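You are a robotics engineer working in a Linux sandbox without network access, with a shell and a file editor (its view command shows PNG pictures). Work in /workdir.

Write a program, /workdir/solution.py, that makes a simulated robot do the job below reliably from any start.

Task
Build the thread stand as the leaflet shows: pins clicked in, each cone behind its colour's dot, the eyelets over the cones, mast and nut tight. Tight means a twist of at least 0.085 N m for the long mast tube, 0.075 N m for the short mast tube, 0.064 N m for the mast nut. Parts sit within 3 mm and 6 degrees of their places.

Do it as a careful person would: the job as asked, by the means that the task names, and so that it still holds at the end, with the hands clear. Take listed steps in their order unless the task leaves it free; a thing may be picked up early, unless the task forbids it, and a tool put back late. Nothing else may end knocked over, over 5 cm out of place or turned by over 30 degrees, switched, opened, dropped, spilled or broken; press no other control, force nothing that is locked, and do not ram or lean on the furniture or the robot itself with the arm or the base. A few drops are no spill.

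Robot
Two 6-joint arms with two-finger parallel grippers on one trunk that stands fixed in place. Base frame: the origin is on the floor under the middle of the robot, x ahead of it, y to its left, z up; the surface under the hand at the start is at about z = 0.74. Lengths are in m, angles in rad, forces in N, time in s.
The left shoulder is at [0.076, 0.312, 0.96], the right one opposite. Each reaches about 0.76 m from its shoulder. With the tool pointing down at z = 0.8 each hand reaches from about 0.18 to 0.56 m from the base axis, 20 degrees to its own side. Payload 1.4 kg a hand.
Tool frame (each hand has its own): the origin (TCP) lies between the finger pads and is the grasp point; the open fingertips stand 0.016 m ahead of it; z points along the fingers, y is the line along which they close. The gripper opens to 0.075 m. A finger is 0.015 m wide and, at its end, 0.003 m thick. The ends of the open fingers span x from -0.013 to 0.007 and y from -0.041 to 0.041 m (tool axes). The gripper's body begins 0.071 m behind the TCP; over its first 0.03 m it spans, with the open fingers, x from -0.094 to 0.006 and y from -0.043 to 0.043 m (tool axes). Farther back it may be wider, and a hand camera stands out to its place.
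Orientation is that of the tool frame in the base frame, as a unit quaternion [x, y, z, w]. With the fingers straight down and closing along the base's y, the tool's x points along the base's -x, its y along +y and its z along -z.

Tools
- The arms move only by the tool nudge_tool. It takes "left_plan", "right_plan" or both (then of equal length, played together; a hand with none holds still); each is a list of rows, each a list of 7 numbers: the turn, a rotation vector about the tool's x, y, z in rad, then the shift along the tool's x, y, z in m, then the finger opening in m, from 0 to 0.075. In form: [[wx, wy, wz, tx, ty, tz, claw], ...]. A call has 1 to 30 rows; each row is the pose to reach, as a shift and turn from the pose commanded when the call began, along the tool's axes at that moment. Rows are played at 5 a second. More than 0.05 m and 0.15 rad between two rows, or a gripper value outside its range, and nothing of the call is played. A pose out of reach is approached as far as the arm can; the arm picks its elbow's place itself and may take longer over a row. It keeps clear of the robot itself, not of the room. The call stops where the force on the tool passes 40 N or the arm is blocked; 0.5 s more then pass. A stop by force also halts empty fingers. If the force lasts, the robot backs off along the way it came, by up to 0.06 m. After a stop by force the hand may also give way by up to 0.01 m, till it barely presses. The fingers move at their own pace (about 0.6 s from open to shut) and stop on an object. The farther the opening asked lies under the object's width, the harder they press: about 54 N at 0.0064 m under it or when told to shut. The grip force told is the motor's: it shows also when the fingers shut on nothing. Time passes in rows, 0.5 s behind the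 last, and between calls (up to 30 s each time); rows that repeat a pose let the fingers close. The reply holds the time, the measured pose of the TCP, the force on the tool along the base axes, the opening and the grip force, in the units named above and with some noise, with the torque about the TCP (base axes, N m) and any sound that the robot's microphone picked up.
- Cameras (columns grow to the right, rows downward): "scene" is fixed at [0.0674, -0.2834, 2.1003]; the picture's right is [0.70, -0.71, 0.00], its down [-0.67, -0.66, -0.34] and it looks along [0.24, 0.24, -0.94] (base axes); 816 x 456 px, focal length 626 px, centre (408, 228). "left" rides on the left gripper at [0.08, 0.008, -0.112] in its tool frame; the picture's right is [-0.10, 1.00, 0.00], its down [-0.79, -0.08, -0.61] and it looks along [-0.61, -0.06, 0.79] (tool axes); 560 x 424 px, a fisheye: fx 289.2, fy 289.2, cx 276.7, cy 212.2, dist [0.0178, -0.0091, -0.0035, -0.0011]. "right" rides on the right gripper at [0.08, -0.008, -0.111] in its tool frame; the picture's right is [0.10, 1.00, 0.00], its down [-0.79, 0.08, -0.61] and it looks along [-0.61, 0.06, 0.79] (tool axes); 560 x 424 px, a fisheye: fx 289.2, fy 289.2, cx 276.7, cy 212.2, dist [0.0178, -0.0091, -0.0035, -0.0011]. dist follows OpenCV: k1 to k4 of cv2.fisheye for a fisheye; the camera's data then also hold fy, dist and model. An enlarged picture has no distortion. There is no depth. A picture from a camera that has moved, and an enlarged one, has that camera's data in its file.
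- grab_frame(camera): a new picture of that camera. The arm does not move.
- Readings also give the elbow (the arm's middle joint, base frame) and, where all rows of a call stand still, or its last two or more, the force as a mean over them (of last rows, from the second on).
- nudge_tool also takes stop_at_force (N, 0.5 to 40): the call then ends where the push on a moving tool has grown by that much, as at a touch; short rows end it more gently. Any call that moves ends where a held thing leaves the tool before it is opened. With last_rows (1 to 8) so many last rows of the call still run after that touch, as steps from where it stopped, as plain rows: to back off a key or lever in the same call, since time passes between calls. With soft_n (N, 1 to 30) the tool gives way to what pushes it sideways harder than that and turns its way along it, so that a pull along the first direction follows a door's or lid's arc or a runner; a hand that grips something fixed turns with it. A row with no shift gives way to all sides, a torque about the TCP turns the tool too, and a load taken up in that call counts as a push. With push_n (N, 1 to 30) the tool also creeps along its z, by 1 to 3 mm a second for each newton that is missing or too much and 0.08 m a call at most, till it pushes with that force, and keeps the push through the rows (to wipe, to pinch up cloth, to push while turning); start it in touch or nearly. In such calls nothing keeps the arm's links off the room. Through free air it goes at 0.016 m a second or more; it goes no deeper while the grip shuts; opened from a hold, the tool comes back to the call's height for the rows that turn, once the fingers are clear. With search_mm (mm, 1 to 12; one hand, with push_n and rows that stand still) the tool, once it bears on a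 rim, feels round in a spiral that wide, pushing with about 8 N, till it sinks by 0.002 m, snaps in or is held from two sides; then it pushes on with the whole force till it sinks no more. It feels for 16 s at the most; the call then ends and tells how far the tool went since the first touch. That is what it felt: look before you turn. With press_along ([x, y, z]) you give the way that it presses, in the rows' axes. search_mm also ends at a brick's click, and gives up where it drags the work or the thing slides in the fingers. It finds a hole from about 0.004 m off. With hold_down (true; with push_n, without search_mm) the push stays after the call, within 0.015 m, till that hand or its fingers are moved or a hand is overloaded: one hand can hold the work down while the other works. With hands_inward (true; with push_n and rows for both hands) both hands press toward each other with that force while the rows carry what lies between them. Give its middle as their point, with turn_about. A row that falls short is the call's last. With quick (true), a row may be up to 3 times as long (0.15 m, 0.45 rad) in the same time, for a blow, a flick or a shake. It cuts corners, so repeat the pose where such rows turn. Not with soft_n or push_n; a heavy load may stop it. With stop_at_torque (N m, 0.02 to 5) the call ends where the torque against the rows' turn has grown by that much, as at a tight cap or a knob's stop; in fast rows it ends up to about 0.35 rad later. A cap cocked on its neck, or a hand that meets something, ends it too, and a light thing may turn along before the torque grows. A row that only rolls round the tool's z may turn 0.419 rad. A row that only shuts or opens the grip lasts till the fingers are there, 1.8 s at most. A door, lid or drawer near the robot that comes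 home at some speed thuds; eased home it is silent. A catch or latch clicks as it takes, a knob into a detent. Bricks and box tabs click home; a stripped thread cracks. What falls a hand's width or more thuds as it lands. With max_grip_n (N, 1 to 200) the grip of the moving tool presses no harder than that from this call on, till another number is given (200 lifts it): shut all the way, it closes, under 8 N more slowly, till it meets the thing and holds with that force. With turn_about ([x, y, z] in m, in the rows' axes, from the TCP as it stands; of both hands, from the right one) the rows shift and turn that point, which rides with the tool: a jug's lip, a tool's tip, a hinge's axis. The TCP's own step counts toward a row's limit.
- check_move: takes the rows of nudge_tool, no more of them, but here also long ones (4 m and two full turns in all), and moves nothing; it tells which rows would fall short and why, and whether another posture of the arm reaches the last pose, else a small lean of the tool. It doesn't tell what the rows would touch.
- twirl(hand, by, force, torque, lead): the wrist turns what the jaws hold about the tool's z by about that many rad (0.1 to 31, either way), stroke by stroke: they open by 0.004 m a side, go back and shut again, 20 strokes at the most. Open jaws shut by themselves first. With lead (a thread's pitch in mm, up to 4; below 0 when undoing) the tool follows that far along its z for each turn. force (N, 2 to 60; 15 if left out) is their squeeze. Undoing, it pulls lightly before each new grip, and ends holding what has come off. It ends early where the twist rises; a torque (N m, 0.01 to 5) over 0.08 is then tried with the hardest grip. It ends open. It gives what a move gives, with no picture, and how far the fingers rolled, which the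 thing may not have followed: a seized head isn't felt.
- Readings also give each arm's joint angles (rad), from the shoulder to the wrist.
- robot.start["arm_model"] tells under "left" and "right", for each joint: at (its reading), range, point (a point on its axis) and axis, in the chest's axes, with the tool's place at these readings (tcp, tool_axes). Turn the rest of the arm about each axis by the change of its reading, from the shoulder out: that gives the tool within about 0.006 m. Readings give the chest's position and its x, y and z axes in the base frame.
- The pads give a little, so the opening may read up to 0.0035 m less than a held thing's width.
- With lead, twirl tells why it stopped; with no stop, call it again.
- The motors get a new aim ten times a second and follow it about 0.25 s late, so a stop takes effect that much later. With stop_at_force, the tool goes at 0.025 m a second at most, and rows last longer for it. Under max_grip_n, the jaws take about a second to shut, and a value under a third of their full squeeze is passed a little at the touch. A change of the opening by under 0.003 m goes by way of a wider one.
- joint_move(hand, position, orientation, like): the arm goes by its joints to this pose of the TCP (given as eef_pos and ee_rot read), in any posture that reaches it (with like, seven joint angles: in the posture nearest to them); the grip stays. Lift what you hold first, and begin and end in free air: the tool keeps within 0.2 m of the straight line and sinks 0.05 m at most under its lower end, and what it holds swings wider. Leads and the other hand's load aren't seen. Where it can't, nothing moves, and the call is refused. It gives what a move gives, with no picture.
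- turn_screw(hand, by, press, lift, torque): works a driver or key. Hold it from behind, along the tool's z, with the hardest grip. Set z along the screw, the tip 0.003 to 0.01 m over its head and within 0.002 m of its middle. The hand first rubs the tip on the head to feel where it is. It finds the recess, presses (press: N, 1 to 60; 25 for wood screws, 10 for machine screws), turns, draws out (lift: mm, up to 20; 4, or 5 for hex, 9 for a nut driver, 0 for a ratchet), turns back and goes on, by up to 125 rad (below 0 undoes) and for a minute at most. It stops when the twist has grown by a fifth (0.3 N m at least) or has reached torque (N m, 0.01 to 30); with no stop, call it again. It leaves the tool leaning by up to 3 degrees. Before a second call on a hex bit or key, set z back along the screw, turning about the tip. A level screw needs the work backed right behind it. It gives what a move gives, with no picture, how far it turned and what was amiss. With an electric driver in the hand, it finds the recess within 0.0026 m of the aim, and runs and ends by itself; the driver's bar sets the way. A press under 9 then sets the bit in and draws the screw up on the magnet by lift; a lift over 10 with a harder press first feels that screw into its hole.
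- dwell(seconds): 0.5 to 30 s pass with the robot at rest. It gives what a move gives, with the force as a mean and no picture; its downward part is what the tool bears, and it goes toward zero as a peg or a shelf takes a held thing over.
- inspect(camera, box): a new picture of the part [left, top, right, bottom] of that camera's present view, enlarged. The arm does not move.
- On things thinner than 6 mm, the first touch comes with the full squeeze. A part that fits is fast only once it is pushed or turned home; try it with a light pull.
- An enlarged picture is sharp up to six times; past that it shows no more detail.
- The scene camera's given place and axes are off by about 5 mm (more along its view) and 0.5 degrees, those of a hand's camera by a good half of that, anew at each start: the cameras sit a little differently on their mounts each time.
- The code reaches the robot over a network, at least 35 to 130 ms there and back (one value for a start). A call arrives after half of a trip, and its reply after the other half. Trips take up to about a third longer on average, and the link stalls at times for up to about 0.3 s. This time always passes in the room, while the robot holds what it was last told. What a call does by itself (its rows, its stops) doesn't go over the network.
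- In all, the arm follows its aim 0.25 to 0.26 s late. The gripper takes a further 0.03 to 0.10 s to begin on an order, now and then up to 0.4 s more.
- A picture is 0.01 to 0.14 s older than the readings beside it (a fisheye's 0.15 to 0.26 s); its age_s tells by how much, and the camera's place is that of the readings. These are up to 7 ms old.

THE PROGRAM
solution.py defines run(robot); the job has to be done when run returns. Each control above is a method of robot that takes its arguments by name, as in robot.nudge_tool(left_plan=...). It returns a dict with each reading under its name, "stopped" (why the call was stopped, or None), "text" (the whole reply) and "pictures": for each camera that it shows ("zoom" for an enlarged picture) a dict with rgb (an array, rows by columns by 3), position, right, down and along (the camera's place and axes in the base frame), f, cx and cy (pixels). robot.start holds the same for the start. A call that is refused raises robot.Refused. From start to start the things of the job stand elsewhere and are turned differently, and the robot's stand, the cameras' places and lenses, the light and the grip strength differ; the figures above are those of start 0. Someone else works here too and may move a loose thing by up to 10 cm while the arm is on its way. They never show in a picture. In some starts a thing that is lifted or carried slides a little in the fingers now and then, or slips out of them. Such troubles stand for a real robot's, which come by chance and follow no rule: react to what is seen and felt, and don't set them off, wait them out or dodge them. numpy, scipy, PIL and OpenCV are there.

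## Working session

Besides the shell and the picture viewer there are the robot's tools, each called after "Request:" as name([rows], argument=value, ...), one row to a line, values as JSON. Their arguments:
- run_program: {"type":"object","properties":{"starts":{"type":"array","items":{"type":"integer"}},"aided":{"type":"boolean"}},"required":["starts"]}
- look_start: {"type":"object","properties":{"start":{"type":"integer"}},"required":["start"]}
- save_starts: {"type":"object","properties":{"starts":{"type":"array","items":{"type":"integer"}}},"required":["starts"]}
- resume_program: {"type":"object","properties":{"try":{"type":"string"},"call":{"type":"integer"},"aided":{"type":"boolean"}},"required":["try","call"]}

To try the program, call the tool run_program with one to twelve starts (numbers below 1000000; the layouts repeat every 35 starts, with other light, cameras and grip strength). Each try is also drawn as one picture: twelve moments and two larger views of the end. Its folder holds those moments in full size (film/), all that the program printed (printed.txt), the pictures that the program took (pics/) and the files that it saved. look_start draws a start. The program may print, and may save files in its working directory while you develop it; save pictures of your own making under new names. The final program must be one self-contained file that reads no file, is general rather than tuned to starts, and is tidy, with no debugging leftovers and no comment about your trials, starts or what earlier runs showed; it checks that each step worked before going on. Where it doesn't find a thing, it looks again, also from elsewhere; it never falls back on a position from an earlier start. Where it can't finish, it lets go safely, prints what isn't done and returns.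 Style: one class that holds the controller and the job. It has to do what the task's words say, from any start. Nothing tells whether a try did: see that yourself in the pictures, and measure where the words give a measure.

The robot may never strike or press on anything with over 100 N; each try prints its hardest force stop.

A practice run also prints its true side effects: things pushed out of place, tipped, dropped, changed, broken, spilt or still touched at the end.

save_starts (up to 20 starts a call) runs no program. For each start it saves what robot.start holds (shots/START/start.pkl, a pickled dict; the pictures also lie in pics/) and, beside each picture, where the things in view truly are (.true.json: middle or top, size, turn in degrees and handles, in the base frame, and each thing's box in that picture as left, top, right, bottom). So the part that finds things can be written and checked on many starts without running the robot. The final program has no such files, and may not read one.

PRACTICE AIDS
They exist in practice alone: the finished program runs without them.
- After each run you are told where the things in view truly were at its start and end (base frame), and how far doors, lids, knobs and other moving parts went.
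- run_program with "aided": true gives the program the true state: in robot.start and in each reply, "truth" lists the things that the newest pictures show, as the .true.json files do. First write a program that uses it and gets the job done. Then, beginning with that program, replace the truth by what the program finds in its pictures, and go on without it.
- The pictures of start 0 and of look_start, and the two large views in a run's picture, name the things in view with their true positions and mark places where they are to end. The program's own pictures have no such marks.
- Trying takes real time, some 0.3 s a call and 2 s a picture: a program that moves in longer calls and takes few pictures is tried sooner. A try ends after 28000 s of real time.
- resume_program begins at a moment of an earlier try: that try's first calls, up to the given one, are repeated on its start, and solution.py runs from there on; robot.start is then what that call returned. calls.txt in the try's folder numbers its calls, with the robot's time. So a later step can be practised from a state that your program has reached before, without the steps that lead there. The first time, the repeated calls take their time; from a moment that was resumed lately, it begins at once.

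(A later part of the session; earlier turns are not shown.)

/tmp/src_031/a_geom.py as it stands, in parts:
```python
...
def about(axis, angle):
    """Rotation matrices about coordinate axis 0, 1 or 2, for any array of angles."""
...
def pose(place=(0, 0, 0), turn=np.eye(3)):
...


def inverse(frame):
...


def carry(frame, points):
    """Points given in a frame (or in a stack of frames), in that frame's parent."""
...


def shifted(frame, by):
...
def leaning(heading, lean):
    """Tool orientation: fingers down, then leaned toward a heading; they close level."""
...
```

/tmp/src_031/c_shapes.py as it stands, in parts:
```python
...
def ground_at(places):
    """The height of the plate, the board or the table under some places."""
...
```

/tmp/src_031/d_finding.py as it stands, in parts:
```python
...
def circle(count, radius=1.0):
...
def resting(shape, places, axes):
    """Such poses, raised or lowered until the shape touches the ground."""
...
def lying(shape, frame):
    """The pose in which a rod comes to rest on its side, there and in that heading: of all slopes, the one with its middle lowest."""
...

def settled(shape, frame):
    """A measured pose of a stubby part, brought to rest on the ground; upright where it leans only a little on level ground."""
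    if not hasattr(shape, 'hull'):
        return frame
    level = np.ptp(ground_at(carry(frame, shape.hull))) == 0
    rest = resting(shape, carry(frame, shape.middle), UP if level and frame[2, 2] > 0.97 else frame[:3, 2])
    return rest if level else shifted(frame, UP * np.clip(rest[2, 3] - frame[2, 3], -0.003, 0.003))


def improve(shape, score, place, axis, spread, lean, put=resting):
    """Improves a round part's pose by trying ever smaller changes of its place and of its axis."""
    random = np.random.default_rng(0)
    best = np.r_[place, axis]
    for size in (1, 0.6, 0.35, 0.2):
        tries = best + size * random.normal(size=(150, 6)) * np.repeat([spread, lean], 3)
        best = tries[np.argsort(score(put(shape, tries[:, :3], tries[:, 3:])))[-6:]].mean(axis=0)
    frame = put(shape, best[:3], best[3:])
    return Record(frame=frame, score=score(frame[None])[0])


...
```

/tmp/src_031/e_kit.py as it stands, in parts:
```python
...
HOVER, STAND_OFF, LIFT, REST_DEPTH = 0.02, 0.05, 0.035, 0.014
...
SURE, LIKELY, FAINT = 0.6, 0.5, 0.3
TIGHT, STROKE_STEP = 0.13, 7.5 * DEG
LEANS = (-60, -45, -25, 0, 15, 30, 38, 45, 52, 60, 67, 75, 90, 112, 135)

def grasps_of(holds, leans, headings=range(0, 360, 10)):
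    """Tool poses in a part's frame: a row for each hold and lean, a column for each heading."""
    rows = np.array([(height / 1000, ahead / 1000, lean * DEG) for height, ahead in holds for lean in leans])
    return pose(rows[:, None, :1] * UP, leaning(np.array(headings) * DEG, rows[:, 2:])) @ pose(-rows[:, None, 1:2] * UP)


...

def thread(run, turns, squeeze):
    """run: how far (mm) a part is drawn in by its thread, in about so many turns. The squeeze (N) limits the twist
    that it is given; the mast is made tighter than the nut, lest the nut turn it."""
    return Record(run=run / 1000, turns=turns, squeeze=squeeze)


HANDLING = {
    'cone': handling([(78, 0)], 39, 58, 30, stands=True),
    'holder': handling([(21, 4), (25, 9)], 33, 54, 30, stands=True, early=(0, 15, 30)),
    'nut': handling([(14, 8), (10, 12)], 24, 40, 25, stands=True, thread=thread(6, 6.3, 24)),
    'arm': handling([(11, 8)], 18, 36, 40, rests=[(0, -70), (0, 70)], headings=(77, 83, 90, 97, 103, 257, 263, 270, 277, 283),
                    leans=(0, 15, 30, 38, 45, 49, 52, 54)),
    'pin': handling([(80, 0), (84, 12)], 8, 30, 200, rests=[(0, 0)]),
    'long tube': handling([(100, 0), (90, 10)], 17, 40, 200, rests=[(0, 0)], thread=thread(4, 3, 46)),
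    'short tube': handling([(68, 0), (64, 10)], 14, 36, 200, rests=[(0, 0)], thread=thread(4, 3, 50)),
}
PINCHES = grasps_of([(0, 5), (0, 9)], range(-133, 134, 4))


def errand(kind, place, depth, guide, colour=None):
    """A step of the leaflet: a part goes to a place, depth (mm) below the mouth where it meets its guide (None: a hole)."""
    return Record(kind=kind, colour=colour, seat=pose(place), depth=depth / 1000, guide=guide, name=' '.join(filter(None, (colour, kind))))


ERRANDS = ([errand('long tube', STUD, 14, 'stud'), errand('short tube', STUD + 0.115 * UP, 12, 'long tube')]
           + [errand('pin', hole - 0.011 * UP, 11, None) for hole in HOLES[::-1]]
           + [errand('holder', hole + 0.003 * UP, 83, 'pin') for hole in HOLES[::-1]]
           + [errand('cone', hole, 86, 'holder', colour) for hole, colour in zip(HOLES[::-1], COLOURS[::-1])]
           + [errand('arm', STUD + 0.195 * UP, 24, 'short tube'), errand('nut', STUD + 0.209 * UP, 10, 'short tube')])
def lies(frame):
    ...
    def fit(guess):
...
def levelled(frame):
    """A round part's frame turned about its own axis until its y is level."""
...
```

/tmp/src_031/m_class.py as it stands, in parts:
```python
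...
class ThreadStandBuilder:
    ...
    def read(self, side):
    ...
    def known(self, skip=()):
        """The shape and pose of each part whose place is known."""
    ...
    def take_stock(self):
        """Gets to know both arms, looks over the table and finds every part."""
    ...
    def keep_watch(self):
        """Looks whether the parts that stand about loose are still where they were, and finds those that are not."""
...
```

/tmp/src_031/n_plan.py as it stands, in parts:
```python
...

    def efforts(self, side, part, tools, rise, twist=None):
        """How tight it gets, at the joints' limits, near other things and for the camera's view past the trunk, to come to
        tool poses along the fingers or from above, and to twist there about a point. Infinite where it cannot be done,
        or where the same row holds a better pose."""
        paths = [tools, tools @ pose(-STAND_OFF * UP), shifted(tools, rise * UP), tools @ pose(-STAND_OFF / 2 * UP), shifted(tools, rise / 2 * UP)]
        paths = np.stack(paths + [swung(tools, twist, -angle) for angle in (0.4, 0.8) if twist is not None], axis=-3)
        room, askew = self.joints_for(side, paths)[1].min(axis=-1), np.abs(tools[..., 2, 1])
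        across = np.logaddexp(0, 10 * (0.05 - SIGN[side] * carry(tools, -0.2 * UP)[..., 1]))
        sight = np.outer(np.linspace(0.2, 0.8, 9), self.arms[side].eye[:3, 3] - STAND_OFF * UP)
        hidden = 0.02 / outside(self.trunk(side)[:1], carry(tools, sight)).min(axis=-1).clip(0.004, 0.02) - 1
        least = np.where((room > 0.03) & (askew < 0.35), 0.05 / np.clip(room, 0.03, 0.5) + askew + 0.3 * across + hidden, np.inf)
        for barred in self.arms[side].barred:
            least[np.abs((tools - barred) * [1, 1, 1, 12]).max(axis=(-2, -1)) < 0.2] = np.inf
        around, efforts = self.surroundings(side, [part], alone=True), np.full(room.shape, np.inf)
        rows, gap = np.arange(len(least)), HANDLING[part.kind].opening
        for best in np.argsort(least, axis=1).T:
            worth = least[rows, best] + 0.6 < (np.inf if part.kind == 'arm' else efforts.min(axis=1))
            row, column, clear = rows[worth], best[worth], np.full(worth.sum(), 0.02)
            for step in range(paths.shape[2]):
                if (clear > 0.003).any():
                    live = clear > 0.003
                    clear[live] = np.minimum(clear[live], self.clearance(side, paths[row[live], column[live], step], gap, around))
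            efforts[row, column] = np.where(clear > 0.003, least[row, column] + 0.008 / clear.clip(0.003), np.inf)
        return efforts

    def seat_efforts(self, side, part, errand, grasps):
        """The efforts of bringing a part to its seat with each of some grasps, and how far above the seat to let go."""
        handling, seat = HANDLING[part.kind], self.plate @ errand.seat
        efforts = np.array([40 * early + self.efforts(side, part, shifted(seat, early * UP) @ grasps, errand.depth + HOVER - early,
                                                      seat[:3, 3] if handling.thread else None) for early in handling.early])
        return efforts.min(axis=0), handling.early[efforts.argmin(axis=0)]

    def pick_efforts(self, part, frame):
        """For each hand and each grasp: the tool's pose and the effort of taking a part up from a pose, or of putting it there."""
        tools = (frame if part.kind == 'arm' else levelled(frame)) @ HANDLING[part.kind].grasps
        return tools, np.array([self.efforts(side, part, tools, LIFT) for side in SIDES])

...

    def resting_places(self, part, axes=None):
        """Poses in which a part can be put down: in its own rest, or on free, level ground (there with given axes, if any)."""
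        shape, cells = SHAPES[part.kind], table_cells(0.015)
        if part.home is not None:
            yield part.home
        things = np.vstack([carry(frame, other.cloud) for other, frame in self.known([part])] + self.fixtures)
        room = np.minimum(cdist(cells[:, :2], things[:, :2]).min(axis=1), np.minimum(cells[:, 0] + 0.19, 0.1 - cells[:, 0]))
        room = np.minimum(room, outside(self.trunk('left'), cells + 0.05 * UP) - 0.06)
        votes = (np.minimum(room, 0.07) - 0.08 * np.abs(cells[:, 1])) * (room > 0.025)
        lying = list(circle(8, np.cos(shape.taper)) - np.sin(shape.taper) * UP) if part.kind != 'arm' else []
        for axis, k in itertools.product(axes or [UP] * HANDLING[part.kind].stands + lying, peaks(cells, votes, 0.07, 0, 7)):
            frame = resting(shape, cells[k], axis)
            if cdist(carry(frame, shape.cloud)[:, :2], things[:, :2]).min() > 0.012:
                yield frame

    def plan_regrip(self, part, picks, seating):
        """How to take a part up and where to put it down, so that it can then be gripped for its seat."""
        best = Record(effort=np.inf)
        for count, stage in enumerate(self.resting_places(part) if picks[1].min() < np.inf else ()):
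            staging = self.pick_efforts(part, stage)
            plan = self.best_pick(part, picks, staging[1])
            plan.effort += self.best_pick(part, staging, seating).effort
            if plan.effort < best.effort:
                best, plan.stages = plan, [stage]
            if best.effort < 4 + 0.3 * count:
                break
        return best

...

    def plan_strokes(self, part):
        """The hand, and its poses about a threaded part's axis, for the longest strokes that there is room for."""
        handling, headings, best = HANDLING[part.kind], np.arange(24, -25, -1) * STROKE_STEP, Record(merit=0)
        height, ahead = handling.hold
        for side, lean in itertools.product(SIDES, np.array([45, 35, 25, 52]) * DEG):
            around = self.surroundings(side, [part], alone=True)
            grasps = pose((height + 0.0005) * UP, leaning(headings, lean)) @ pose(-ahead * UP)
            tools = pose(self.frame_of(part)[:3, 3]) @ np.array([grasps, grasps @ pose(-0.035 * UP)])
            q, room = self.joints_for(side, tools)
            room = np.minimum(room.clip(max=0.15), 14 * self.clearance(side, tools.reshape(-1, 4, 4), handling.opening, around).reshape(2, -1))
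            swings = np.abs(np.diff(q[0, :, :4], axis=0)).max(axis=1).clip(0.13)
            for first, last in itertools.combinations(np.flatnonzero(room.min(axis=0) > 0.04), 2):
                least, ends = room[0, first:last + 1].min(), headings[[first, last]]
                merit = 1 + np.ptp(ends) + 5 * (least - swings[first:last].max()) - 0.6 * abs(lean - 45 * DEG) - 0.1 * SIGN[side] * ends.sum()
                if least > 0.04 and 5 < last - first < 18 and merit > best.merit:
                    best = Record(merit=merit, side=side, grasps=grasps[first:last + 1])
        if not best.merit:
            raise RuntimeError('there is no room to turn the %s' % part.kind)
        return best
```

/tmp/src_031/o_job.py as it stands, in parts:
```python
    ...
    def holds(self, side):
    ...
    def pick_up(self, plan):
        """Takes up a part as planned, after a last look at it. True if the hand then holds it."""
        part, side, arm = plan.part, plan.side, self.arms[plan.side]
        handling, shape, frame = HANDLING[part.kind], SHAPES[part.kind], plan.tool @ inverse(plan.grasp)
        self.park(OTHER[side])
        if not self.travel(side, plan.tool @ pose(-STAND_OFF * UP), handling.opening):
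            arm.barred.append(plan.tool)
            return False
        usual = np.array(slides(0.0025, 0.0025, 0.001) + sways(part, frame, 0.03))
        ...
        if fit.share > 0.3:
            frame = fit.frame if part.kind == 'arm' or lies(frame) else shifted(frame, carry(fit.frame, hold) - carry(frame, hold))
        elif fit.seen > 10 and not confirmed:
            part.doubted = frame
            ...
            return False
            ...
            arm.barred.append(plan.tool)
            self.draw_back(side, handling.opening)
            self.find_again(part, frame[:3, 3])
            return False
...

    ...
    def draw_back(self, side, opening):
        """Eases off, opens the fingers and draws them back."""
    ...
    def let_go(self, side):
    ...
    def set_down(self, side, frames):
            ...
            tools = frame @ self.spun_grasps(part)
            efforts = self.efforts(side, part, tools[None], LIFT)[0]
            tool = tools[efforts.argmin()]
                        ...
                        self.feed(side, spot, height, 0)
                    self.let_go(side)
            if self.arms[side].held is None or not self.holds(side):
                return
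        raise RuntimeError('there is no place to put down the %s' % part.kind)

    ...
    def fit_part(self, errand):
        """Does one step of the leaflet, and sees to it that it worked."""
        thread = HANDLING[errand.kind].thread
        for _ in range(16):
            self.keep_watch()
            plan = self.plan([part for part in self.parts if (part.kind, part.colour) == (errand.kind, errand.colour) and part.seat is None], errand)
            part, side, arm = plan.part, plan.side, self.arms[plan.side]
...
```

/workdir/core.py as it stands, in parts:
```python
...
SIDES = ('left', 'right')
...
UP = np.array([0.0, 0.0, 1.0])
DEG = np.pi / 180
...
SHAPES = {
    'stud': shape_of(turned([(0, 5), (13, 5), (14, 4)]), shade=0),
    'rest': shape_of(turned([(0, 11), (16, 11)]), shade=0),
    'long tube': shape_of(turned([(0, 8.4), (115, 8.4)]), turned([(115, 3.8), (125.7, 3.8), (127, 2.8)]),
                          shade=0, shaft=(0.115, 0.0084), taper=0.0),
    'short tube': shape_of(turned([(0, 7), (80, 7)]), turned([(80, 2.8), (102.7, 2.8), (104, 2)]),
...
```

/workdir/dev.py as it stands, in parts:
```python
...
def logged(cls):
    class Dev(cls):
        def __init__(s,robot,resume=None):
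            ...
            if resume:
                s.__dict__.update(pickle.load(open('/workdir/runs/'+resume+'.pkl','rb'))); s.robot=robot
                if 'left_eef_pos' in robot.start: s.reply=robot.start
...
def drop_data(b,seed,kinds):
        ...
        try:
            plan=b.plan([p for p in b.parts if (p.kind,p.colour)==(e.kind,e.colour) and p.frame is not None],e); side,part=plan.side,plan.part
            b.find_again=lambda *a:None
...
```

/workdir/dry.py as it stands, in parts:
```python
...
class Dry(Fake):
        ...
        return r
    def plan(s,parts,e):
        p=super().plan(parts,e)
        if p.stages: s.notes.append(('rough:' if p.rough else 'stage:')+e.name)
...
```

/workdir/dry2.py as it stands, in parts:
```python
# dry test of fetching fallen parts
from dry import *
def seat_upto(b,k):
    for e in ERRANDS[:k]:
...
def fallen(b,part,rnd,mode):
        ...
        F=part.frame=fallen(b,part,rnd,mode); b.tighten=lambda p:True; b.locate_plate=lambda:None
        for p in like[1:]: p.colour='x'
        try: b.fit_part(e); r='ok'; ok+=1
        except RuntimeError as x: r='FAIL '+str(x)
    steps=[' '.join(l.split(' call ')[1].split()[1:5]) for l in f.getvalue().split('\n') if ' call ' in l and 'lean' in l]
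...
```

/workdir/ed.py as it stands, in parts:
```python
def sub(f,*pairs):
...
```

```bash
cd /workdir; cat > /tmp/e1.py <<'E'
import sys; sys.path.append('/workdir')
from ed import sub
s=open('/workdir/src/e_kit.py').read()
a=s.index('def grasps_of'); b=s.index('def thread(')
s=s[:a]+'''def holds(places, leans=LEANS):
    """Ways to pinch a part, the best place first. A place is a height on it and how far ahead of the pads' middle that lies (mm)."""
    return [(height, ahead, lean, 0.6 * rank) for rank, (height, ahead) in enumerate(places) for lean in leans]


def nips(heights, bite):
    """Ways to pinch a rod that lies on the ground, with the fingers' foremost corner only so far (mm) past its axis."""
    return [(height, 16 - (bite - 7 * abs(np.cos(lean * DEG))) / abs(np.sin(lean * DEG)), lean, 1 + 0.4 * rank)
            for rank, height in enumerate(heights) for lean in (-120, -90, -75, -60, -45, 58, 66, 75, 90, 112, 135)]


def grips_of(ways, headings=range(0, 360, 10)):
    """Tool poses in a part's frame, a row for each way to pinch it and a column for each heading, and what each row costs."""
    height, ahead, lean, cost = (np.array(ways) * [0.001, 0.001, DEG, 1]).T[..., None]
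    grasps = pose(height[..., None] * UP, leaning(np.array(headings) * DEG, lean)) @ pose(-ahead[..., None] * UP)
    return Record(grasps=grasps, costs=cost + np.abs(lean - 0.75))


def handling(usual, spare, width, opening, squeeze, stands=False, early=(0,), rests=(), headings=range(0, 360, 10), thread=None):
    """How a kind of part is handled; lengths in mm, forces in N.
    usual, spare: the ways to pinch it, and more for when it has fallen; width: what the fingers then span.
    stands: whether it may be stood on the table. early: how far above its seat it may be let go.
    rests: where blocks stand under it on the board."""
    return Record(grips=[grips_of(usual, headings), grips_of(usual + spare, headings)], hold=np.array(usual[0][:2]) / 1000,
                  width=width / 1000, opening=opening / 1000, squeeze=squeeze, stands=stands, early=np.array(early) / 1000,
                  rests=np.array(rests) / 1000, thread=thread)


'''+s[b:]
a=s.index('HANDLING = {'); b=s.index('def errand(')
s=s[:a]+'''HANDLING = {
    'cone': handling(holds([(78, 0)]), holds([(60, 0), (50, 6)]), 39, 58, 30, stands=True),
    'holder': handling(holds([(21, 4), (25, 9)]), [], 33, 54, 30, stands=True, early=(0, 15, 30)),
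    'nut': handling(holds([(14, 8), (10, 12)]), nips([8], 10), 24, 40, 25, stands=True, thread=thread(6, 6.3, 24)),
    'arm': handling(holds([(11, 8)], (0, 15, 30, 38, 45, 49, 52, 54)), holds([(11, 11)], (-30, -15, 0, 15, 30, 45)), 18, 36, 40,
                    rests=[(0, -70), (0, 70)], headings=(77, 83, 90, 97, 103, 257, 263, 270, 277, 283)),
    'pin': handling(holds([(80, 0), (84, 12)]), nips((70, 86, 50, 30), 4), 8, 30, 200, rests=[(0, 0)]),
    'long tube': handling(holds([(100, 0), (90, 10)]), nips((80, 102, 55, 30), 7.5), 17, 40, 200, rests=[(0, 0)], thread=thread(4, 3, 46)),
    'short tube': handling(holds([(68, 0), (64, 10)]), nips((55, 70, 35, 15), 6.5), 14, 36, 200, rests=[(0, 0)], thread=thread(4, 3, 50)),
}
PINCHES = grips_of(holds([(0, 5), (0, 9)], range(-133, 134, 4))).grasps


'''+s[b:]
open('/workdir/src/e_kit.py','w').write(s)
s=open('/workdir/src/n_plan.py').read()
a=s.index('    def pick_efforts'); b=s.index('    def resting_places')
s=s[:a]+'''    def picks(self, part, frame, grips):
        """For each hand and each of some grips: the tool's pose and the effort of taking a part up from a pose, or of putting it there."""
        tools = (frame if part.kind == 'arm' else levelled(frame)) @ grips.grasps
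        return Record(part=part, grips=grips, tools=tools, efforts=np.array([self.efforts(side, part, tools, LIFT) for side in SIDES]))

    def best_pick(self, picks, then):
        """The hand and the grasp that best serve both to take a part up and for what follows."""
        total = picks.efforts + (then if picks.part.kind == 'arm' else then.min(axis=-1, keepdims=True)) + picks.grips.costs
        hand, row, column = np.unravel_index(total.argmin(), total.shape)
        return Record(part=picks.part, side=SIDES[hand], tool=picks.tools[row, column], grasp=picks.grips.grasps[row, column],
                      effort=total.min(), stages=[], rough=False)

'''+s[b:]
a=s.index('    def plan_regrip'); b=s.index('    def plan_strokes')
s=s[:a]+'''    def plan_regrip(self, picks, seating):
        """How to take a part up and where to put it down, so that it can then be gripped for its seat."""
        best = Record(effort=np.inf)
        for count, stage in enumerate(self.resting_places(picks.part) if picks.efforts.min() < np.inf else ()):
            staging = self.picks(picks.part, stage, picks.grips)
            plan = self.best_pick(picks, staging.efforts)
            plan.effort += self.best_pick(staging, seating).effort
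            if plan.effort < best.effort:
                best, plan.stages = plan, [stage]
            if best.effort < 4 + 0.3 * count:
                break
        return best

    def plan_fetch(self, picks, seating):
        """How to pinch a stubby part just to get it out into the open: round its middle, or where it lies, squarely by its foot."""
        part, frame, middle = picks.part, picks.part.frame, SHAPES[picks.part.kind].middle
        tools = (levelled(frame) @ pose(middle / 2) if lies(frame) else pose(carry(frame, middle))) @ PINCHES
        efforts = np.array([self.efforts(side, part, tools, LIFT) for side in SIDES]) + 0.5 * (1 + tools[..., 2, 2]) * lies(frame)
        hand, row, column = np.unravel_index(efforts.argmin(), efforts.shape)
        stages = [stage for stage in self.resting_places(part, None if lies(frame) else [frame[:3, 2]]) if lies(stage) == lies(frame)]
        stages.sort(key=lambda stage: self.best_pick(self.picks(part, stage, picks.grips), seating).effort)
        return Record(part=part, side=SIDES[hand], tool=tools[row, column], grasp=inverse(frame) @ tools[row, column],
                      effort=efforts.min(), stages=stages, rough=True)

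    def plans(self, parts, errand):
        """Ways to get one of some like parts to its seat, the simplest first: straight there, by way of another grip, or fetched out first."""
        for grips in HANDLING[errand.kind].grips:
            seating = np.array([self.seat_efforts(side, parts[0], errand, grips.grasps)[0] for side in SIDES])
            options = [self.picks(part, part.frame, grips) for part in parts]
            yield min((self.best_pick(picks, seating) for picks in options), key=lambda plan: plan.effort)
            yield from (self.plan_regrip(picks, seating) for picks in options)
        yield from (self.plan_fetch(picks, seating) for picks in options if errand.kind in ('holder', 'nut'))

    def plan(self, errand):
        """Which part to take for a step of the leaflet, and how. One that has fallen onto the plate goes first."""
        parts = [part for part in self.parts if (part.kind, part.colour) == (errand.kind, errand.colour) and part.seat is None]
        in_the_way = [part for part in parts if ground_at(carry(part.frame, SHAPES[part.kind].cloud)).max() == 0]
        for plan in itertools.chain(self.plans(in_the_way, errand) if in_the_way else (), self.plans(parts, errand)):
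            if plan.effort < np.inf:
                return plan
        raise RuntimeError('no grip reaches the %s and its seat' % errand.name)

'''+s[b:]
open('/workdir/src/n_plan.py','w').write(s)
sub('src/o_job.py',("self.plan([part for part in self.parts if (part.kind, part.colour) == (errand.kind, errand.colour) and part.seat is None], errand)","self.plan(errand)"))
sub('dry.py',("def plan(s,parts,e):\n        p=super().plan(parts,e)","def plan(s,e):\n        p=super().plan(e)"))
sub('dev.py',("b.plan([p for p in b.parts if (p.kind,p.colour)==(e.kind,e.colour) and p.frame is not None],e)","b.plan(e)"))
E
python /tmp/e1.py; ./build.sh; (python dry2.py 2,3,4,5 lie 16 > /tmp/d1.txt &  python dry2.py 0,1 lie 16 > /tmp/d2.txt; wait); cat /tmp/d1.txt /tmp/d2.txt
```

```text
Still running in the background as job /tmp/bash_jobs.1000/bc56ef6612bd (pid 11672).
```

```bash
cat /tmp/d1.txt /tmp/d2.txt
```

```text
0 29 pin [28. 79.  6.] [ 0.85 -0.52 -0.04] FAIL the pin does not go to its seat ['left lean 135 11.1', 'left lean 112 12.0', 'left lean 112 12.0', 'left lean 112 12.0', 'left lean 112 12.0', 'left lean 112 12.0', 'left lean 112 12.0', 'left lean 112 12.0', 'left lean 112 12.0', 'left lean 112 12.0', 'left lean 112 12.0', 'left lean 112 12.0', 'left lean 112 12.0', 'left lean 112 12.0', 'left lean 112 12.0', 'left lean 112 12.0'] ['stage:pin', 'stage:pin', 'stage:pin', 'stage:pin', 'stage:pin', 'stage:pin', 'stage:pin', 'stage:pin', 'stage:pin', 'stage:pin', 'stage:pin', 'stage:pin', 'stage:pin', 'stage:pin', 'stage:pin', 'stage:pin'] 173s
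1 16 pin [ 28. 211. -12.] [ 0.02 -1.   -0.04] FAIL no grip reaches the pin and its seat [] [] 3s
2 29 pin [50. 83.  4.] [-0.92 -0.38  0.  ] ok ['left lean 58 5.7'] [] 4s
3 28 pin [38. 75.  4.] [-0.91  0.41  0.  ] ok ['right lean 58 5.5'] [] 10s
4 25 pin [ 70. 136. -12.] [-0.71  0.7  -0.04] FAIL no grip reaches the pin and its seat [] [] 2s
5 23 pin [-36. 152.  -1.] [ 0.54 -0.8   0.25] ok ['left lean 75 4.6'] [] 3s
6 15 pin [-76.  91. -12.] [-0.48  0.88 -0.04] ok ['left lean 45 6.2'] [] 3s
7 33 pin [65. 32. -1.] [-0.32  0.92  0.25] ok ['left lean 25 4.1'] [] 2s
8 25 pin [-49. 164.  -3.] [-0.76  0.62 -0.21] ok ['right lean 66 7.7'] [] 4s
9 14 pin [-64. 124.  -2.] [ 0.84 -0.5   0.21] ok ['right lean 66 7.7'] [] 5s
10 27 pin [-11.  85.   6.] [ 0.66  0.75 -0.04] ok ['left lean 75 4.8'] [] 9s
11 4 pin [ 82. 131. -12.] [ 0.9  -0.44 -0.04] FAIL the pin does not go to its seat ['left lean 112 10.5', 'left lean 112 11.6', 'left lean 112 11.6', 'left lean 112 11.6', 'left lean 112 11.6', 'left lean 112 11.6', 'left lean 112 11.6', 'left lean 112 11.6', 'left lean 112 11.6', 'left lean 112 11.6', 'left lean 112 11.6', 'left lean 112 11.6', 'left lean 112 11.6', 'left lean 112 11.6', 'left lean 112 11.6', 'left lean 112 11.6'] ['stage:pin', 'stage:pin', 'stage:pin', 'stage:pin', 'stage:pin', 'stage:pin', 'stage:pin', 'stage:pin', 'stage:pin', 'stage:pin', 'stage:pin', 'stage:pin', 'stage:pin', 'stage:pin', 'stage:pin', 'stage:pin'] 156s
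12 21 pin [ 34. 201. -12.] [ 0.12  0.99 -0.04] FAIL no grip reaches the pin and its seat [] [] 3s
13 31 pin [-69. 207. -12.] [ 0.99 -0.13 -0.04] FAIL the pin does not go to its seat ['left lean 75 10.0', 'left lean 112 11.9', 'left lean 112 11.9', 'left lean 112 11.9', 'left lean 112 11.9', 'left lean 112 11.9', 'left lean 112 11.9', 'left lean 112 11.9', 'left lean 112 11.9', 'left lean 112 11.9', 'left lean 112 11.9', 'left lean 112 11.9', 'left lean 112 11.9', 'left lean 112 11.9', 'left lean 112 11.9', 'left lean 112 11.9'] ['stage:pin', 'stage:pin', 'stage:pin', 'stage:pin', 'stage:pin', 'stage:pin', 'stage:pin', 'stage:pin', 'stage:pin', 'stage:pin', 'stage:pin', 'stage:pin', 'stage:pin', 'stage:pin', 'stage:pin', 'stage:pin'] 164s
14 5 pin [-36. -17.   4.] [-0.95 -0.3  -0.13] ok ['left lean 75 5.3'] [] 10s
0 29 long tube [ 44. -71.   9.] [ 0.85 -0.52  0.  ] FAIL no grip reaches the long tube and its seat ['right lean 112 10.7'] ['stage:long tube'] 6s
1 16 short tube [  56. -292.  -11.] [-0.89  0.46  0.  ] FAIL no grip reaches the short tube and its seat ['right lean 90 12.1'] ['stage:short tube'] 12s
2 29 long tube [   3. -177.    1.] [-0.13 -0.97 -0.21] FAIL no grip reaches the long tube and its seat ['right lean 120 12.3'] ['stage:long tube'] 15s
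3 28 short tube [  34. -120.    7.] [-0.91  0.41  0.  ] ok ['right lean 45 7.3', 'right lean 38 1.4'] ['stage:short tube'] 7s
4 25 long tube [ 94. -83.  -4.] [-0.69  0.68  0.25] ok ['right lean 58 6.0'] [] 3s
5 23 short tube [  28. -195.  -11.] [-0.74  0.67  0.  ] FAIL no grip reaches the short tube and its seat [] [] 1s
6 15 long tube [  93. -122.   -3.] [ 0.94  0.05 -0.33] FAIL no grip reaches the long tube and its seat ['right lean 135 10.5'] ['stage:long tube'] 11s
7 33 short tube [  30. -265.  -11.] [ 0.7  -0.71  0.  ] FAIL no grip reaches the short tube and its seat [] [] 1s
8 25 long tube [ 61. -61.   8.] [ 0.05  1.   -0.04] FAIL no grip reaches the long tube and its seat ['right lean 112 11.5'] ['stage:long tube'] 12s
9 14 short tube [ 9. 38.  7.] [ 0.22 -0.98  0.  ] FAIL no grip reaches the short tube and its seat ['left lean 135 12.2'] ['stage:short tube'] 11s
10 27 long tube [-15. -55.   9.] [0.66 0.75 0.  ] ok ['left lean 75 4.5'] [] 2s
11 4 short tube [  76. -170.  -11.] [ 0.9  -0.44  0.  ] ok ['right lean 90 4.9'] [] 2s
12 21 long tube [  73. -143.   -9.] [0.12 0.99 0.  ] FAIL no grip reaches the long tube and its seat [] [] 2s
13 31 short tube [  78. -218.  -11.] [ 0.94 -0.33  0.  ] ok ['right lean 90 4.8'] [] 2s
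14 5 long tube [  57. -105.    8.] [-0.02 -1.    0.  ] ok ['right lean 60 6.9', 'right lean 45 1.2'] ['stage:long tube'] 5s
15 32 short tube [  67. -251.  -11.] [ 0.2  -0.98  0.  ] ok ['right lean 75 4.9'] [] 2s
7 of 16
```

```bash
cd /workdir; pkill -f dry2.py; cat > /tmp/e2.py <<'E'
import sys; sys.path.append('/workdir')
from ed import sub
sub('src/e_kit.py',
("def grips_of(ways, headings=range(0, 360, 10)):","def grips_of(ways, opening, headings=range(0, 360, 10)):"),
("return Record(grasps=grasps, costs=cost + np.abs(lean - 0.75))","return Record(grasps=grasps, costs=cost + np.abs(lean - 0.75), opening=opening / 1000)"),
("def handling(usual, spare, width, opening,","def handling(usual, spare, width, openings,"),
("""    usual, spare: the ways to pinch it, and more for when it has fallen; width: what the fingers then span.
""","""    usual, spare: the ways to pinch it, and more for when it has fallen; width: what the fingers then span;
    openings: how far they open for it, as a rule and where it is tight.
"""),
("""    return Record(grips=[grips_of(usual, headings), grips_of(usual + spare, headings)], hold=np.array(usual[0][:2]) / 1000,
                  width=width / 1000, opening=opening / 1000, squeeze=squeeze, stands=stands, early=np.array(early) / 1000,
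                  rests=np.array(rests) / 1000, thread=thread)""",
"""    grips = [grips_of(ways, opening, headings) for ways, opening in zip((usual, usual + spare), openings)]
    return Record(grips=grips, hold=np.array(usual[0][:2]) / 1000, width=width / 1000, opening=grips[0].opening, squeeze=squeeze,
                  stands=stands, early=np.array(early) / 1000, rests=np.array(rests) / 1000, thread=thread)"""),
("39, 58, 30","39, (58, 55), 30"),("33, 54, 30","33, (54, 47), 30"),("24, 40, 25","24, (40, 33), 25"),("18, 36, 40","18, (36, 28), 40"),
("8, 30, 200","8, (30, 18), 200"),("17, 40, 200","17, (40, 26), 200"),("14, 36, 200","14, (36, 23), 200"),
("range(-133, 134, 4))).grasps","range(-133, 134, 4)), 0).grasps"))
sub('src/n_plan.py',
("def efforts(self, side, part, tools, rise, twist=None):","def efforts(self, side, part, tools, gap, rise, twist=None):"),
("rows, gap = np.arange(len(least)), HANDLING[part.kind].opening","rows = np.arange(len(least))"),
("""self.efforts(side, part, shifted(seat, early * UP) @ grasps, errand.depth + HOVER - early,
                                                      seat""","""self.efforts(side, part, shifted(seat, early * UP) @ grasps, handling.opening,
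                                                      errand.depth + HOVER - early, seat"""),
("efforts=np.array([self.efforts(side, part, tools, LIFT) for side in SIDES]))","efforts=np.array([self.efforts(side, part, tools, grips.opening, LIFT) for side in SIDES]))"),
("effort=total.min(), stages=[], rough=False)","opening=picks.grips.opening, effort=total.min(), stages=[], rough=False)"),
("""        efforts = np.array([self.efforts(side, part, tools, LIFT) for side in SIDES]) + 0.5""","""        opening = HANDLING[part.kind].opening
        efforts = np.array([self.efforts(side, part, tools, opening, LIFT) for side in SIDES]) + 0.5"""),
("effort=efforts.min(), stages=stages, rough=True)","opening=opening, effort=efforts.min(), stages=stages, rough=True)"))
sub('src/o_job.py',
("plan.tool @ pose(-STAND_OFF * UP), handling.opening)","plan.tool @ pose(-STAND_OFF * UP), plan.opening)"),
("            self.draw_back(side, handling.opening)\n            self.find_again","            self.draw_back(side, plan.opening)\n            self.find_again"),
("self.efforts(side, part, tools[None], LIFT)","self.efforts(side, part, tools[None], HANDLING[part.kind].opening, LIFT)"),
("""            frame = fit.frame if part.kind == 'arm' or lies(frame) else shifted(frame, carry(fit.frame, hold) - carry(frame, hold))
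""","""            frame = (fit.frame if part.kind == 'arm' else settled(shape, fit.frame) if lies(frame)
                     else shifted(frame, carry(fit.frame, hold) - carry(frame, hold)))
"""),
("""                    self.let_go(side)
            if self.arms""","""                    self.let_go(side)
                    part.frame = shifted(part.frame, (spot - part.frame)[2, 3] * UP)
            if self.arms"""))
sub('src/d_finding.py',
('''    """A measured pose of a stubby part, brought to rest on the ground; upright where it leans only a little on level ground."""
    if not hasattr(shape, 'hull'):
        return frame
''','''    """A measured pose of a part, brought to rest on the ground; upright where it leans only a little on level ground."""
    if not hasattr(shape, 'hull'):
        rest = lying(shape, frame) if hasattr(shape, 'shaft') else frame
        return rest if np.abs(carry(rest - frame, np.outer([0, shape.height], UP))).max() < 0.004 else frame
'''))
sub('dry2.py',("for p in like[1:]: p.colour='x'","for p in like[1:]:\n            if ground_at(carry(F,SHAPES[part.kind].cloud)).max()<0: b.fit_part(e); k+=1; e=ERRANDS[k]\n            if part.seat is not None: break"),
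("try: b.fit_part(e); r='ok'","try: part.seat is None and b.fit_part(e); r='ok'"))
sub('src/o_job.py',("for _ in range(16):\n            self.keep_watch()","for _ in range(TRIES):\n            self.keep_watch()"))
sub('src/e_kit.py',("TIGHT, STROKE_STEP","TRIES = 16\nTIGHT, STROKE_STEP"))
sub('dry2.py',("from dry import *","from dry import *\ncore.TRIES=5"))
E
python /tmp/e2.py; grep -n "def carry" -A5 src/a_geom.py; ./build.sh; (timeout 400 python dry2.py 2,3,4,5 lie 20 > /tmp/d1.txt &  timeout 400 python dry2.py 0,1 lie 24 > /tmp/d2.txt; wait); cut -c1-220 /tmp/d1.txt /tmp/d2.txt
```

```text
66:def carry(frame, points):
67-    """Points given in a frame (or in a stack of frames), in that frame's parent."""
68-    points = np.asarray(points, float)
69-    if points.ndim == 1:
70-        return frame[..., :3, :3] @ points + frame[..., :3, 3]
71-    return points @ np.swapaxes(frame[..., :3, :3], -1, -2) + frame[..., None, :3, 3]
0 29 pin [28. 79.  6.] [ 0.85 -0.52 -0.04] ok ['left lean 135 11.1', 'left lean 45 1.3'] ['stage:pin'] 18s
1 16 pin [ 28. 211. -12.] [ 0.02 -1.   -0.04] FAIL no grip reaches the pin and its seat ['left lean 52 1.7', 'left lean 52 1.3'] [] 8s
2 29 pin [50. 83.  4.] [-0.92 -0.38  0.  ] FAIL the left hand could not get out of the way ['left lean 58 5.7'] ['again', 'noway:pin/park', 'noway:pin/park', 'noway:pin/park', 'noway:pin/park'] 4s
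3 28 pin [38. 75.  4.] [-0.91  0.41  0.  ] FAIL there is no place to put down the pin ['right lean 58 5.5', 'left lean 45 5.9'] ['again', 'noway:pin/park', 'noway:pin/park', 'noway:pin/hover', 'noway:pin/set_down', 'nowa
4 25 pin [ 70. 136. -12.] [-0.71  0.7  -0.04] FAIL the left hand could not get out of the way ['left lean 52 1.4', 'left lean 60 1.6', 'left lean 52 1.3', 'left lean 45 5.4'] ['again', 'noway:pin/park', 'noway:pin/park',
5 23 pin [-36. 152.  -1.] [ 0.54 -0.8   0.25] ok ['left lean 75 4.6'] [] 3s
6 15 pin [-76.  91. -12.] [-0.48  0.88 -0.04] FAIL the left hand could not get out of the way ['left lean 52 1.3', 'left lean 45 6.1'] ['again', 'noway:pin/park', 'noway:pin/park', 'noway:pin/park', 'noway:pin/park'] 6s
7 33 pin [65. 32. -1.] [-0.32  0.92  0.25] ok ['left lean 25 4.1'] [] 3s
8 25 pin [-49. 164.  -3.] [-0.76  0.62 -0.21] FAIL the left hand could not get out of the way ['right lean 66 7.3', 'left lean 60 7.3'] ['again', 'stage:pin', 'again', 'noway:pin/park', 'noway:pin/park', 'noway:pin/park'
9 14 pin [-64. 124.  -2.] [ 0.84 -0.5   0.21] ok ['right lean 58 6.0'] [] 5s
10 27 pin [-11.  85.   6.] [ 0.66  0.75 -0.04] ok ['left lean 75 4.8'] [] 10s
11 4 pin [ 82. 131. -12.] [ 0.9  -0.44 -0.04] FAIL the pin does not go to its seat ['left lean 112 10.2', 'left lean 66 4.1', 'left lean 58 4.4', 'left lean 58 4.6', 'left lean 75 9.9'] ['stage:pin', 'again', 'again', 'a
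12 21 pin [ 34. 201. -12.] [ 0.12  0.99 -0.04] FAIL no grip reaches the pin and its seat ['left lean 45 1.3', 'left lean 52 1.7', 'left lean 52 1.3'] [] 13s
13 31 pin [-69. 207. -12.] [ 0.99 -0.13 -0.04] ok ['left lean 52 1.7', 'left lean 52 1.3', 'left lean 75 4.6'] [] 14s
14 5 pin [-36. -17.   4.] [-0.95 -0.3  -0.13] FAIL the left hand could not get out of the way ['left lean 66 5.2'] ['again', 'noway:pin/park', 'noway:pin/park', 'noway:pin/park', 'noway:pin/park'] 10s
15 32 pin [ 75. 138. -12.] [ 0.2  -0.98 -0.04] ok ['right lean 60 6.9'] [] 5s
16 18 pin [ 44. 139.  -1.] [ 0.96  0.13 -0.25] ok ['left lean 112 10.9', 'left lean 45 1.3'] ['stage:pin'] 21s
17 25 pin [-20.  25.   6.] [-0.75  0.66 -0.04] FAIL the left hand could not get out of the way ['right lean 58 5.2', 'right lean 66 5.9', 'right lean 45 6.8', 'right lean 45 7.3', 'left lean 45 7.7'] ['again', 'noway:pin
18 31 pin [ 70. 114.  -0.] [-0.89 -0.38  0.25] FAIL there is no place to put down the pin ['left lean 60 4.6'] ['noway:pin/hover', 'noway:pin/set_down'] 4s
19 20 pin [ 44. 113.   4.] [-0.73 -0.69  0.  ] FAIL the left hand could not get out of the way ['left lean 75 9.0'] ['again', 'noway:pin/park', 'noway:pin/park', 'noway:pin/park', 'noway:pin/park'] 3s
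8 of 20
0 29 long tube [ 44. -71.   9.] [ 0.85 -0.52  0.  ] FAIL the long tube does not go to its seat ['right lean 112 10.7', 'left lean 112 10.9', 'left lean 112 10.9', 'left lean 112 10.9', 'left lean 112 10.9'] ['stage:long 
1 16 short tube [  56. -292.  -11.] [-0.89  0.46  0.  ] FAIL no grip reaches the short tube and its seat ['right lean 90 12.1', 'right lean 90 12.9'] ['stage:short tube', 'again', 'noway:short tube/park', 'noway:short tu
2 29 long tube [   3. -177.    1.] [-0.13 -0.97 -0.21] FAIL the long tube does not go to its seat ['right lean 75 12.1', 'right lean 90 12.1', 'right lean 120 12.2', 'right lean 112 12.6', 'right lean 60 12.6'] ['stage:l
3 28 short tube [  34. -120.    7.] [-0.91  0.41  0.  ] FAIL there is no place to put down the short tube ['right lean 45 6.9'] ['stage:short tube', 'noway:short tube/set_down', 'noway:short tube/set_down', 'noway:short 
4 25 long tube [ 94. -83.  -4.] [-0.69  0.68  0.25] FAIL the right hand could not get out of the way ['right lean 58 5.1'] ['again', 'noway:long tube/park', 'noway:long tube/park', 'noway:long tube/park', 'noway:long tub
5 23 short tube [  28. -195.  -11.] [-0.74  0.67  0.  ] FAIL no grip reaches the short tube and its seat [] [] 2s
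6 15 long tube [  93. -122.   -3.] [ 0.94  0.05 -0.33] ok ['right lean 135 10.5', 'right lean 75 4.3'] ['stage:long tube'] 12s
7 33 short tube [  30. -265.  -11.] [ 0.7  -0.71  0.  ] FAIL no grip reaches the short tube and its seat [] [] 1s
8 25 long tube [ 61. -61.   8.] [ 0.05  1.   -0.04] FAIL the long tube does not go to its seat ['right lean 112 11.5', 'right lean 112 11.6', 'right lean 135 11.7', 'right lean 90 12.7', 'right lean 120 13.0'] ['stage:lo
9 14 short tube [ 9. 38.  7.] [ 0.22 -0.98  0.  ] ok ['left lean 135 12.2', 'left lean 90 4.2'] ['stage:short tube'] 13s
10 27 long tube [-15. -55.   9.] [0.66 0.75 0.  ] ok ['left lean 75 4.5'] [] 2s
11 4 short tube [  76. -170.  -11.] [ 0.9  -0.44  0.  ] ok ['right lean 90 4.2'] [] 3s
12 21 long tube [  73. -143.   -9.] [0.12 0.99 0.  ] FAIL no grip reaches the long tube and its seat [] [] 2s
13 31 short tube [  78. -218.  -11.] [ 0.94 -0.33  0.  ] ok ['right lean 90 4.8'] [] 2s
14 5 long tube [  57. -105.    8.] [-0.02 -1.    0.  ] FAIL there is no place to put down the long tube ['right lean 60 6.9'] ['stage:long tube', 'noway:long tube/set_down', 'noway:long tube/set_down'] 5s
15 32 short tube [  67. -251.  -11.] [ 0.2  -0.98  0.  ] ok ['right lean 75 4.9'] [] 2s
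16 18 long tube [ 66. -57.   5.] [ 0.95  0.13 -0.29] ok ['right lean 135 9.8', 'right lean 75 4.1'] ['stage:long tube'] 14s
17 25 short tube [  -7. -133.    6.] [-0.74  0.65  0.17] FAIL there is no place to put down the short tube ['right lean 58 4.6'] ['noway:short tube/hover', 'noway:short tube/set_down', 'noway:short tube/set_down', 'noway
18 31 long tube [ 55. -64.   8.] [-0.39  0.92  0.04] FAIL the left hand could not get out of the way ['left lean 60 7.5'] ['stage:long tube', 'again', 'noway:long tube/park', 'noway:long tube/park', 'noway:long tube/park
19 20 short tube [ -15. -124.    7.] [0.95 0.3  0.  ] FAIL no grip reaches the short tube and its seat [] [] 2s
20 31 long tube [ 81. -90.  -0.] [ 0.86  0.42 -0.29] ok ['left lean 112 10.2', 'right lean 135 10.3', 'right lean 75 4.0'] ['stage:long tube', 'again', 'stage:long tube'] 20s
21 10 short tube [  65. -135.    2.] [-0.9   0.35  0.25] FAIL the right hand could not get out of the way ['right lean 45 6.0', 'right lean 60 6.6'] ['stage:short tube', 'again', 'noway:short tube/park', 'noway:short tub
22 26 long tube [-36. -90.   9.] [ 1.   -0.08  0.  ] ok ['right lean 90 8.7', 'right lean 75 4.1'] ['stage:long tube'] 6s
23 1 short tube [  30. -271.  -11.] [ 0.61 -0.8   0.  ] ok ['right lean 90 5.4'] [] 3s
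10 of 24
```

```bash
cd /workdir; cat > /tmp/e3.py <<'E'
import sys; sys.path.append('/workdir')
s=open('/workdir/src/d_finding.py').read()
a=s.index('def settled'); b=s.index('def improve')
s=s[:a]+'''def settled(shape, frame):
    """A measured pose of a part, brought to rest on the ground; upright where a stubby one leans only a little on level ground."""
    if hasattr(shape, 'hull'):
        level = np.ptp(ground_at(carry(frame, shape.hull))) == 0
        rest = resting(shape, carry(frame, shape.middle), UP if level and frame[2, 2] > 0.97 else frame[:3, 2])
        if not level:
            return shifted(frame, UP * np.clip(rest[2, 3] - frame[2, 3], -0.003, 0.003))
    else:
        rest = lying(shape, frame) if hasattr(shape, 'shaft') and abs(frame[2, 2]) < 0.5 else frame
        if np.abs(carry(rest - frame, np.outer([0, shape.height], UP))).max() > 0.004:
            return frame
    return rest @ pose(turn=about(2, np.arctan2(*(frame[:3, 0] @ rest[:3, [1, 0]]))))


'''+s[b:]
open('/workdir/src/d_finding.py','w').write(s)
E
python /tmp/e3.py; ./build.sh; (timeout 280 python dry2.py 2,3,4,5 lie 20 > /tmp/d1.txt &  timeout 280 python dry2.py 0,1 lie 24 > /tmp/d2.txt; wait); grep -h "FAIL\| of " /tmp/d1.txt /tmp/d2.txt | cut -c1-260
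```

```text
1 16 pin [ 28. 211. -12.] [ 0.02 -1.   -0.04] FAIL no grip reaches the pin and its seat ['left lean 52 1.7', 'left lean 52 1.3'] [] 7s
12 21 pin [ 34. 201. -12.] [ 0.12  0.99 -0.04] FAIL no grip reaches the pin and its seat ['left lean 45 1.3', 'left lean 52 1.7', 'left lean 52 1.3'] [] 11s
18 of 20
0 29 long tube [ 44. -71.   9.] [ 0.85 -0.52  0.  ] FAIL the long tube does not go to its seat ['right lean 112 10.7', 'left lean 112 10.9', 'left lean 112 10.9', 'left lean 112 10.9', 'left lean 112 10.9'] ['stage:long tube', 'stage:long tube', 'stage:long tu
5 23 short tube [  28. -195.  -11.] [-0.74  0.67  0.  ] FAIL no grip reaches the short tube and its seat [] [] 1s
7 33 short tube [  30. -265.  -11.] [ 0.7  -0.71  0.  ] FAIL no grip reaches the short tube and its seat [] [] 1s
12 21 long tube [  73. -143.   -9.] [0.12 0.99 0.  ] FAIL no grip reaches the long tube and its seat [] [] 2s
19 20 short tube [ -15. -124.    7.] [0.95 0.3  0.  ] FAIL no grip reaches the short tube and its seat [] [] 2s
19 of 24
```

```bash
cd /workdir; cat > /tmp/dd.py <<'E'
import sys; sys.path.append('/workdir')
from dry2 import *
def setup(ks,mode,i):
    rnd=np.random.default_rng(i); n=int(rnd.integers(35)); k=ks[i%len(ks)]; e=ERRANDS[k]
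    b=Dry(n,1.0); b.take_stock(); seat_upto(b,k); like=[p for p in b.parts if (p.kind,p.colour)==(e.kind,e.colour) and p.seat is None]; part=like[0]
    part.frame=fallen(b,part,rnd,mode); b.cur=e
    for p,e2 in zip(like[1:],ERRANDS[k:]): p.seat=e2.seat
    return b,part,ERRANDS[k+len(like)-1]
def top(b,part):
    im=np.full((500,800,3),255,np.uint8)
    def px(P): return np.c_[400-P[:,1]*1000,250-P[:,0]*1000].astype(int)
    for P,c in [(f,(160,160,160)) for f in b.fixtures]+[(carry(f,s.cloud),(0,120,0)) for s,f in b.known([part])]+[(carry(part.frame,SHAPES[part.kind].cloud),(0,0,255))]:
        for q in px(P): cv2.circle(im,tuple(map(int,q)),1,c,-1)
    return im
if __name__=='__main__':
    ims=[]
    for ks,i in (([2,3,4,5],1),([2,3,4,5],12),([0,1],5),([0,1],7),([0,1],12),([0,1],19)):
        b,part,e=setup(ks,'lie',i); g=HANDLING[part.kind].grips[1]; p=b.picks(part,part.frame,g)
        print(i,part.kind,np.isfinite(p.efforts).any(axis=2).sum(axis=1)); ims.append(top(b,part)[60:440,50:750])
    cv2.imwrite('/tmp/v.png',np.vstack([np.hstack(ims[k:k+2]) for k in (0,2,4)]))
E
python /tmp/dd.py
```

```text
1 pin [0 0]
12 pin [0 0]
5 short tube [0 0]
7 short tube [0 0]
12 long tube [0 0]
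19 short tube [0 0]
```

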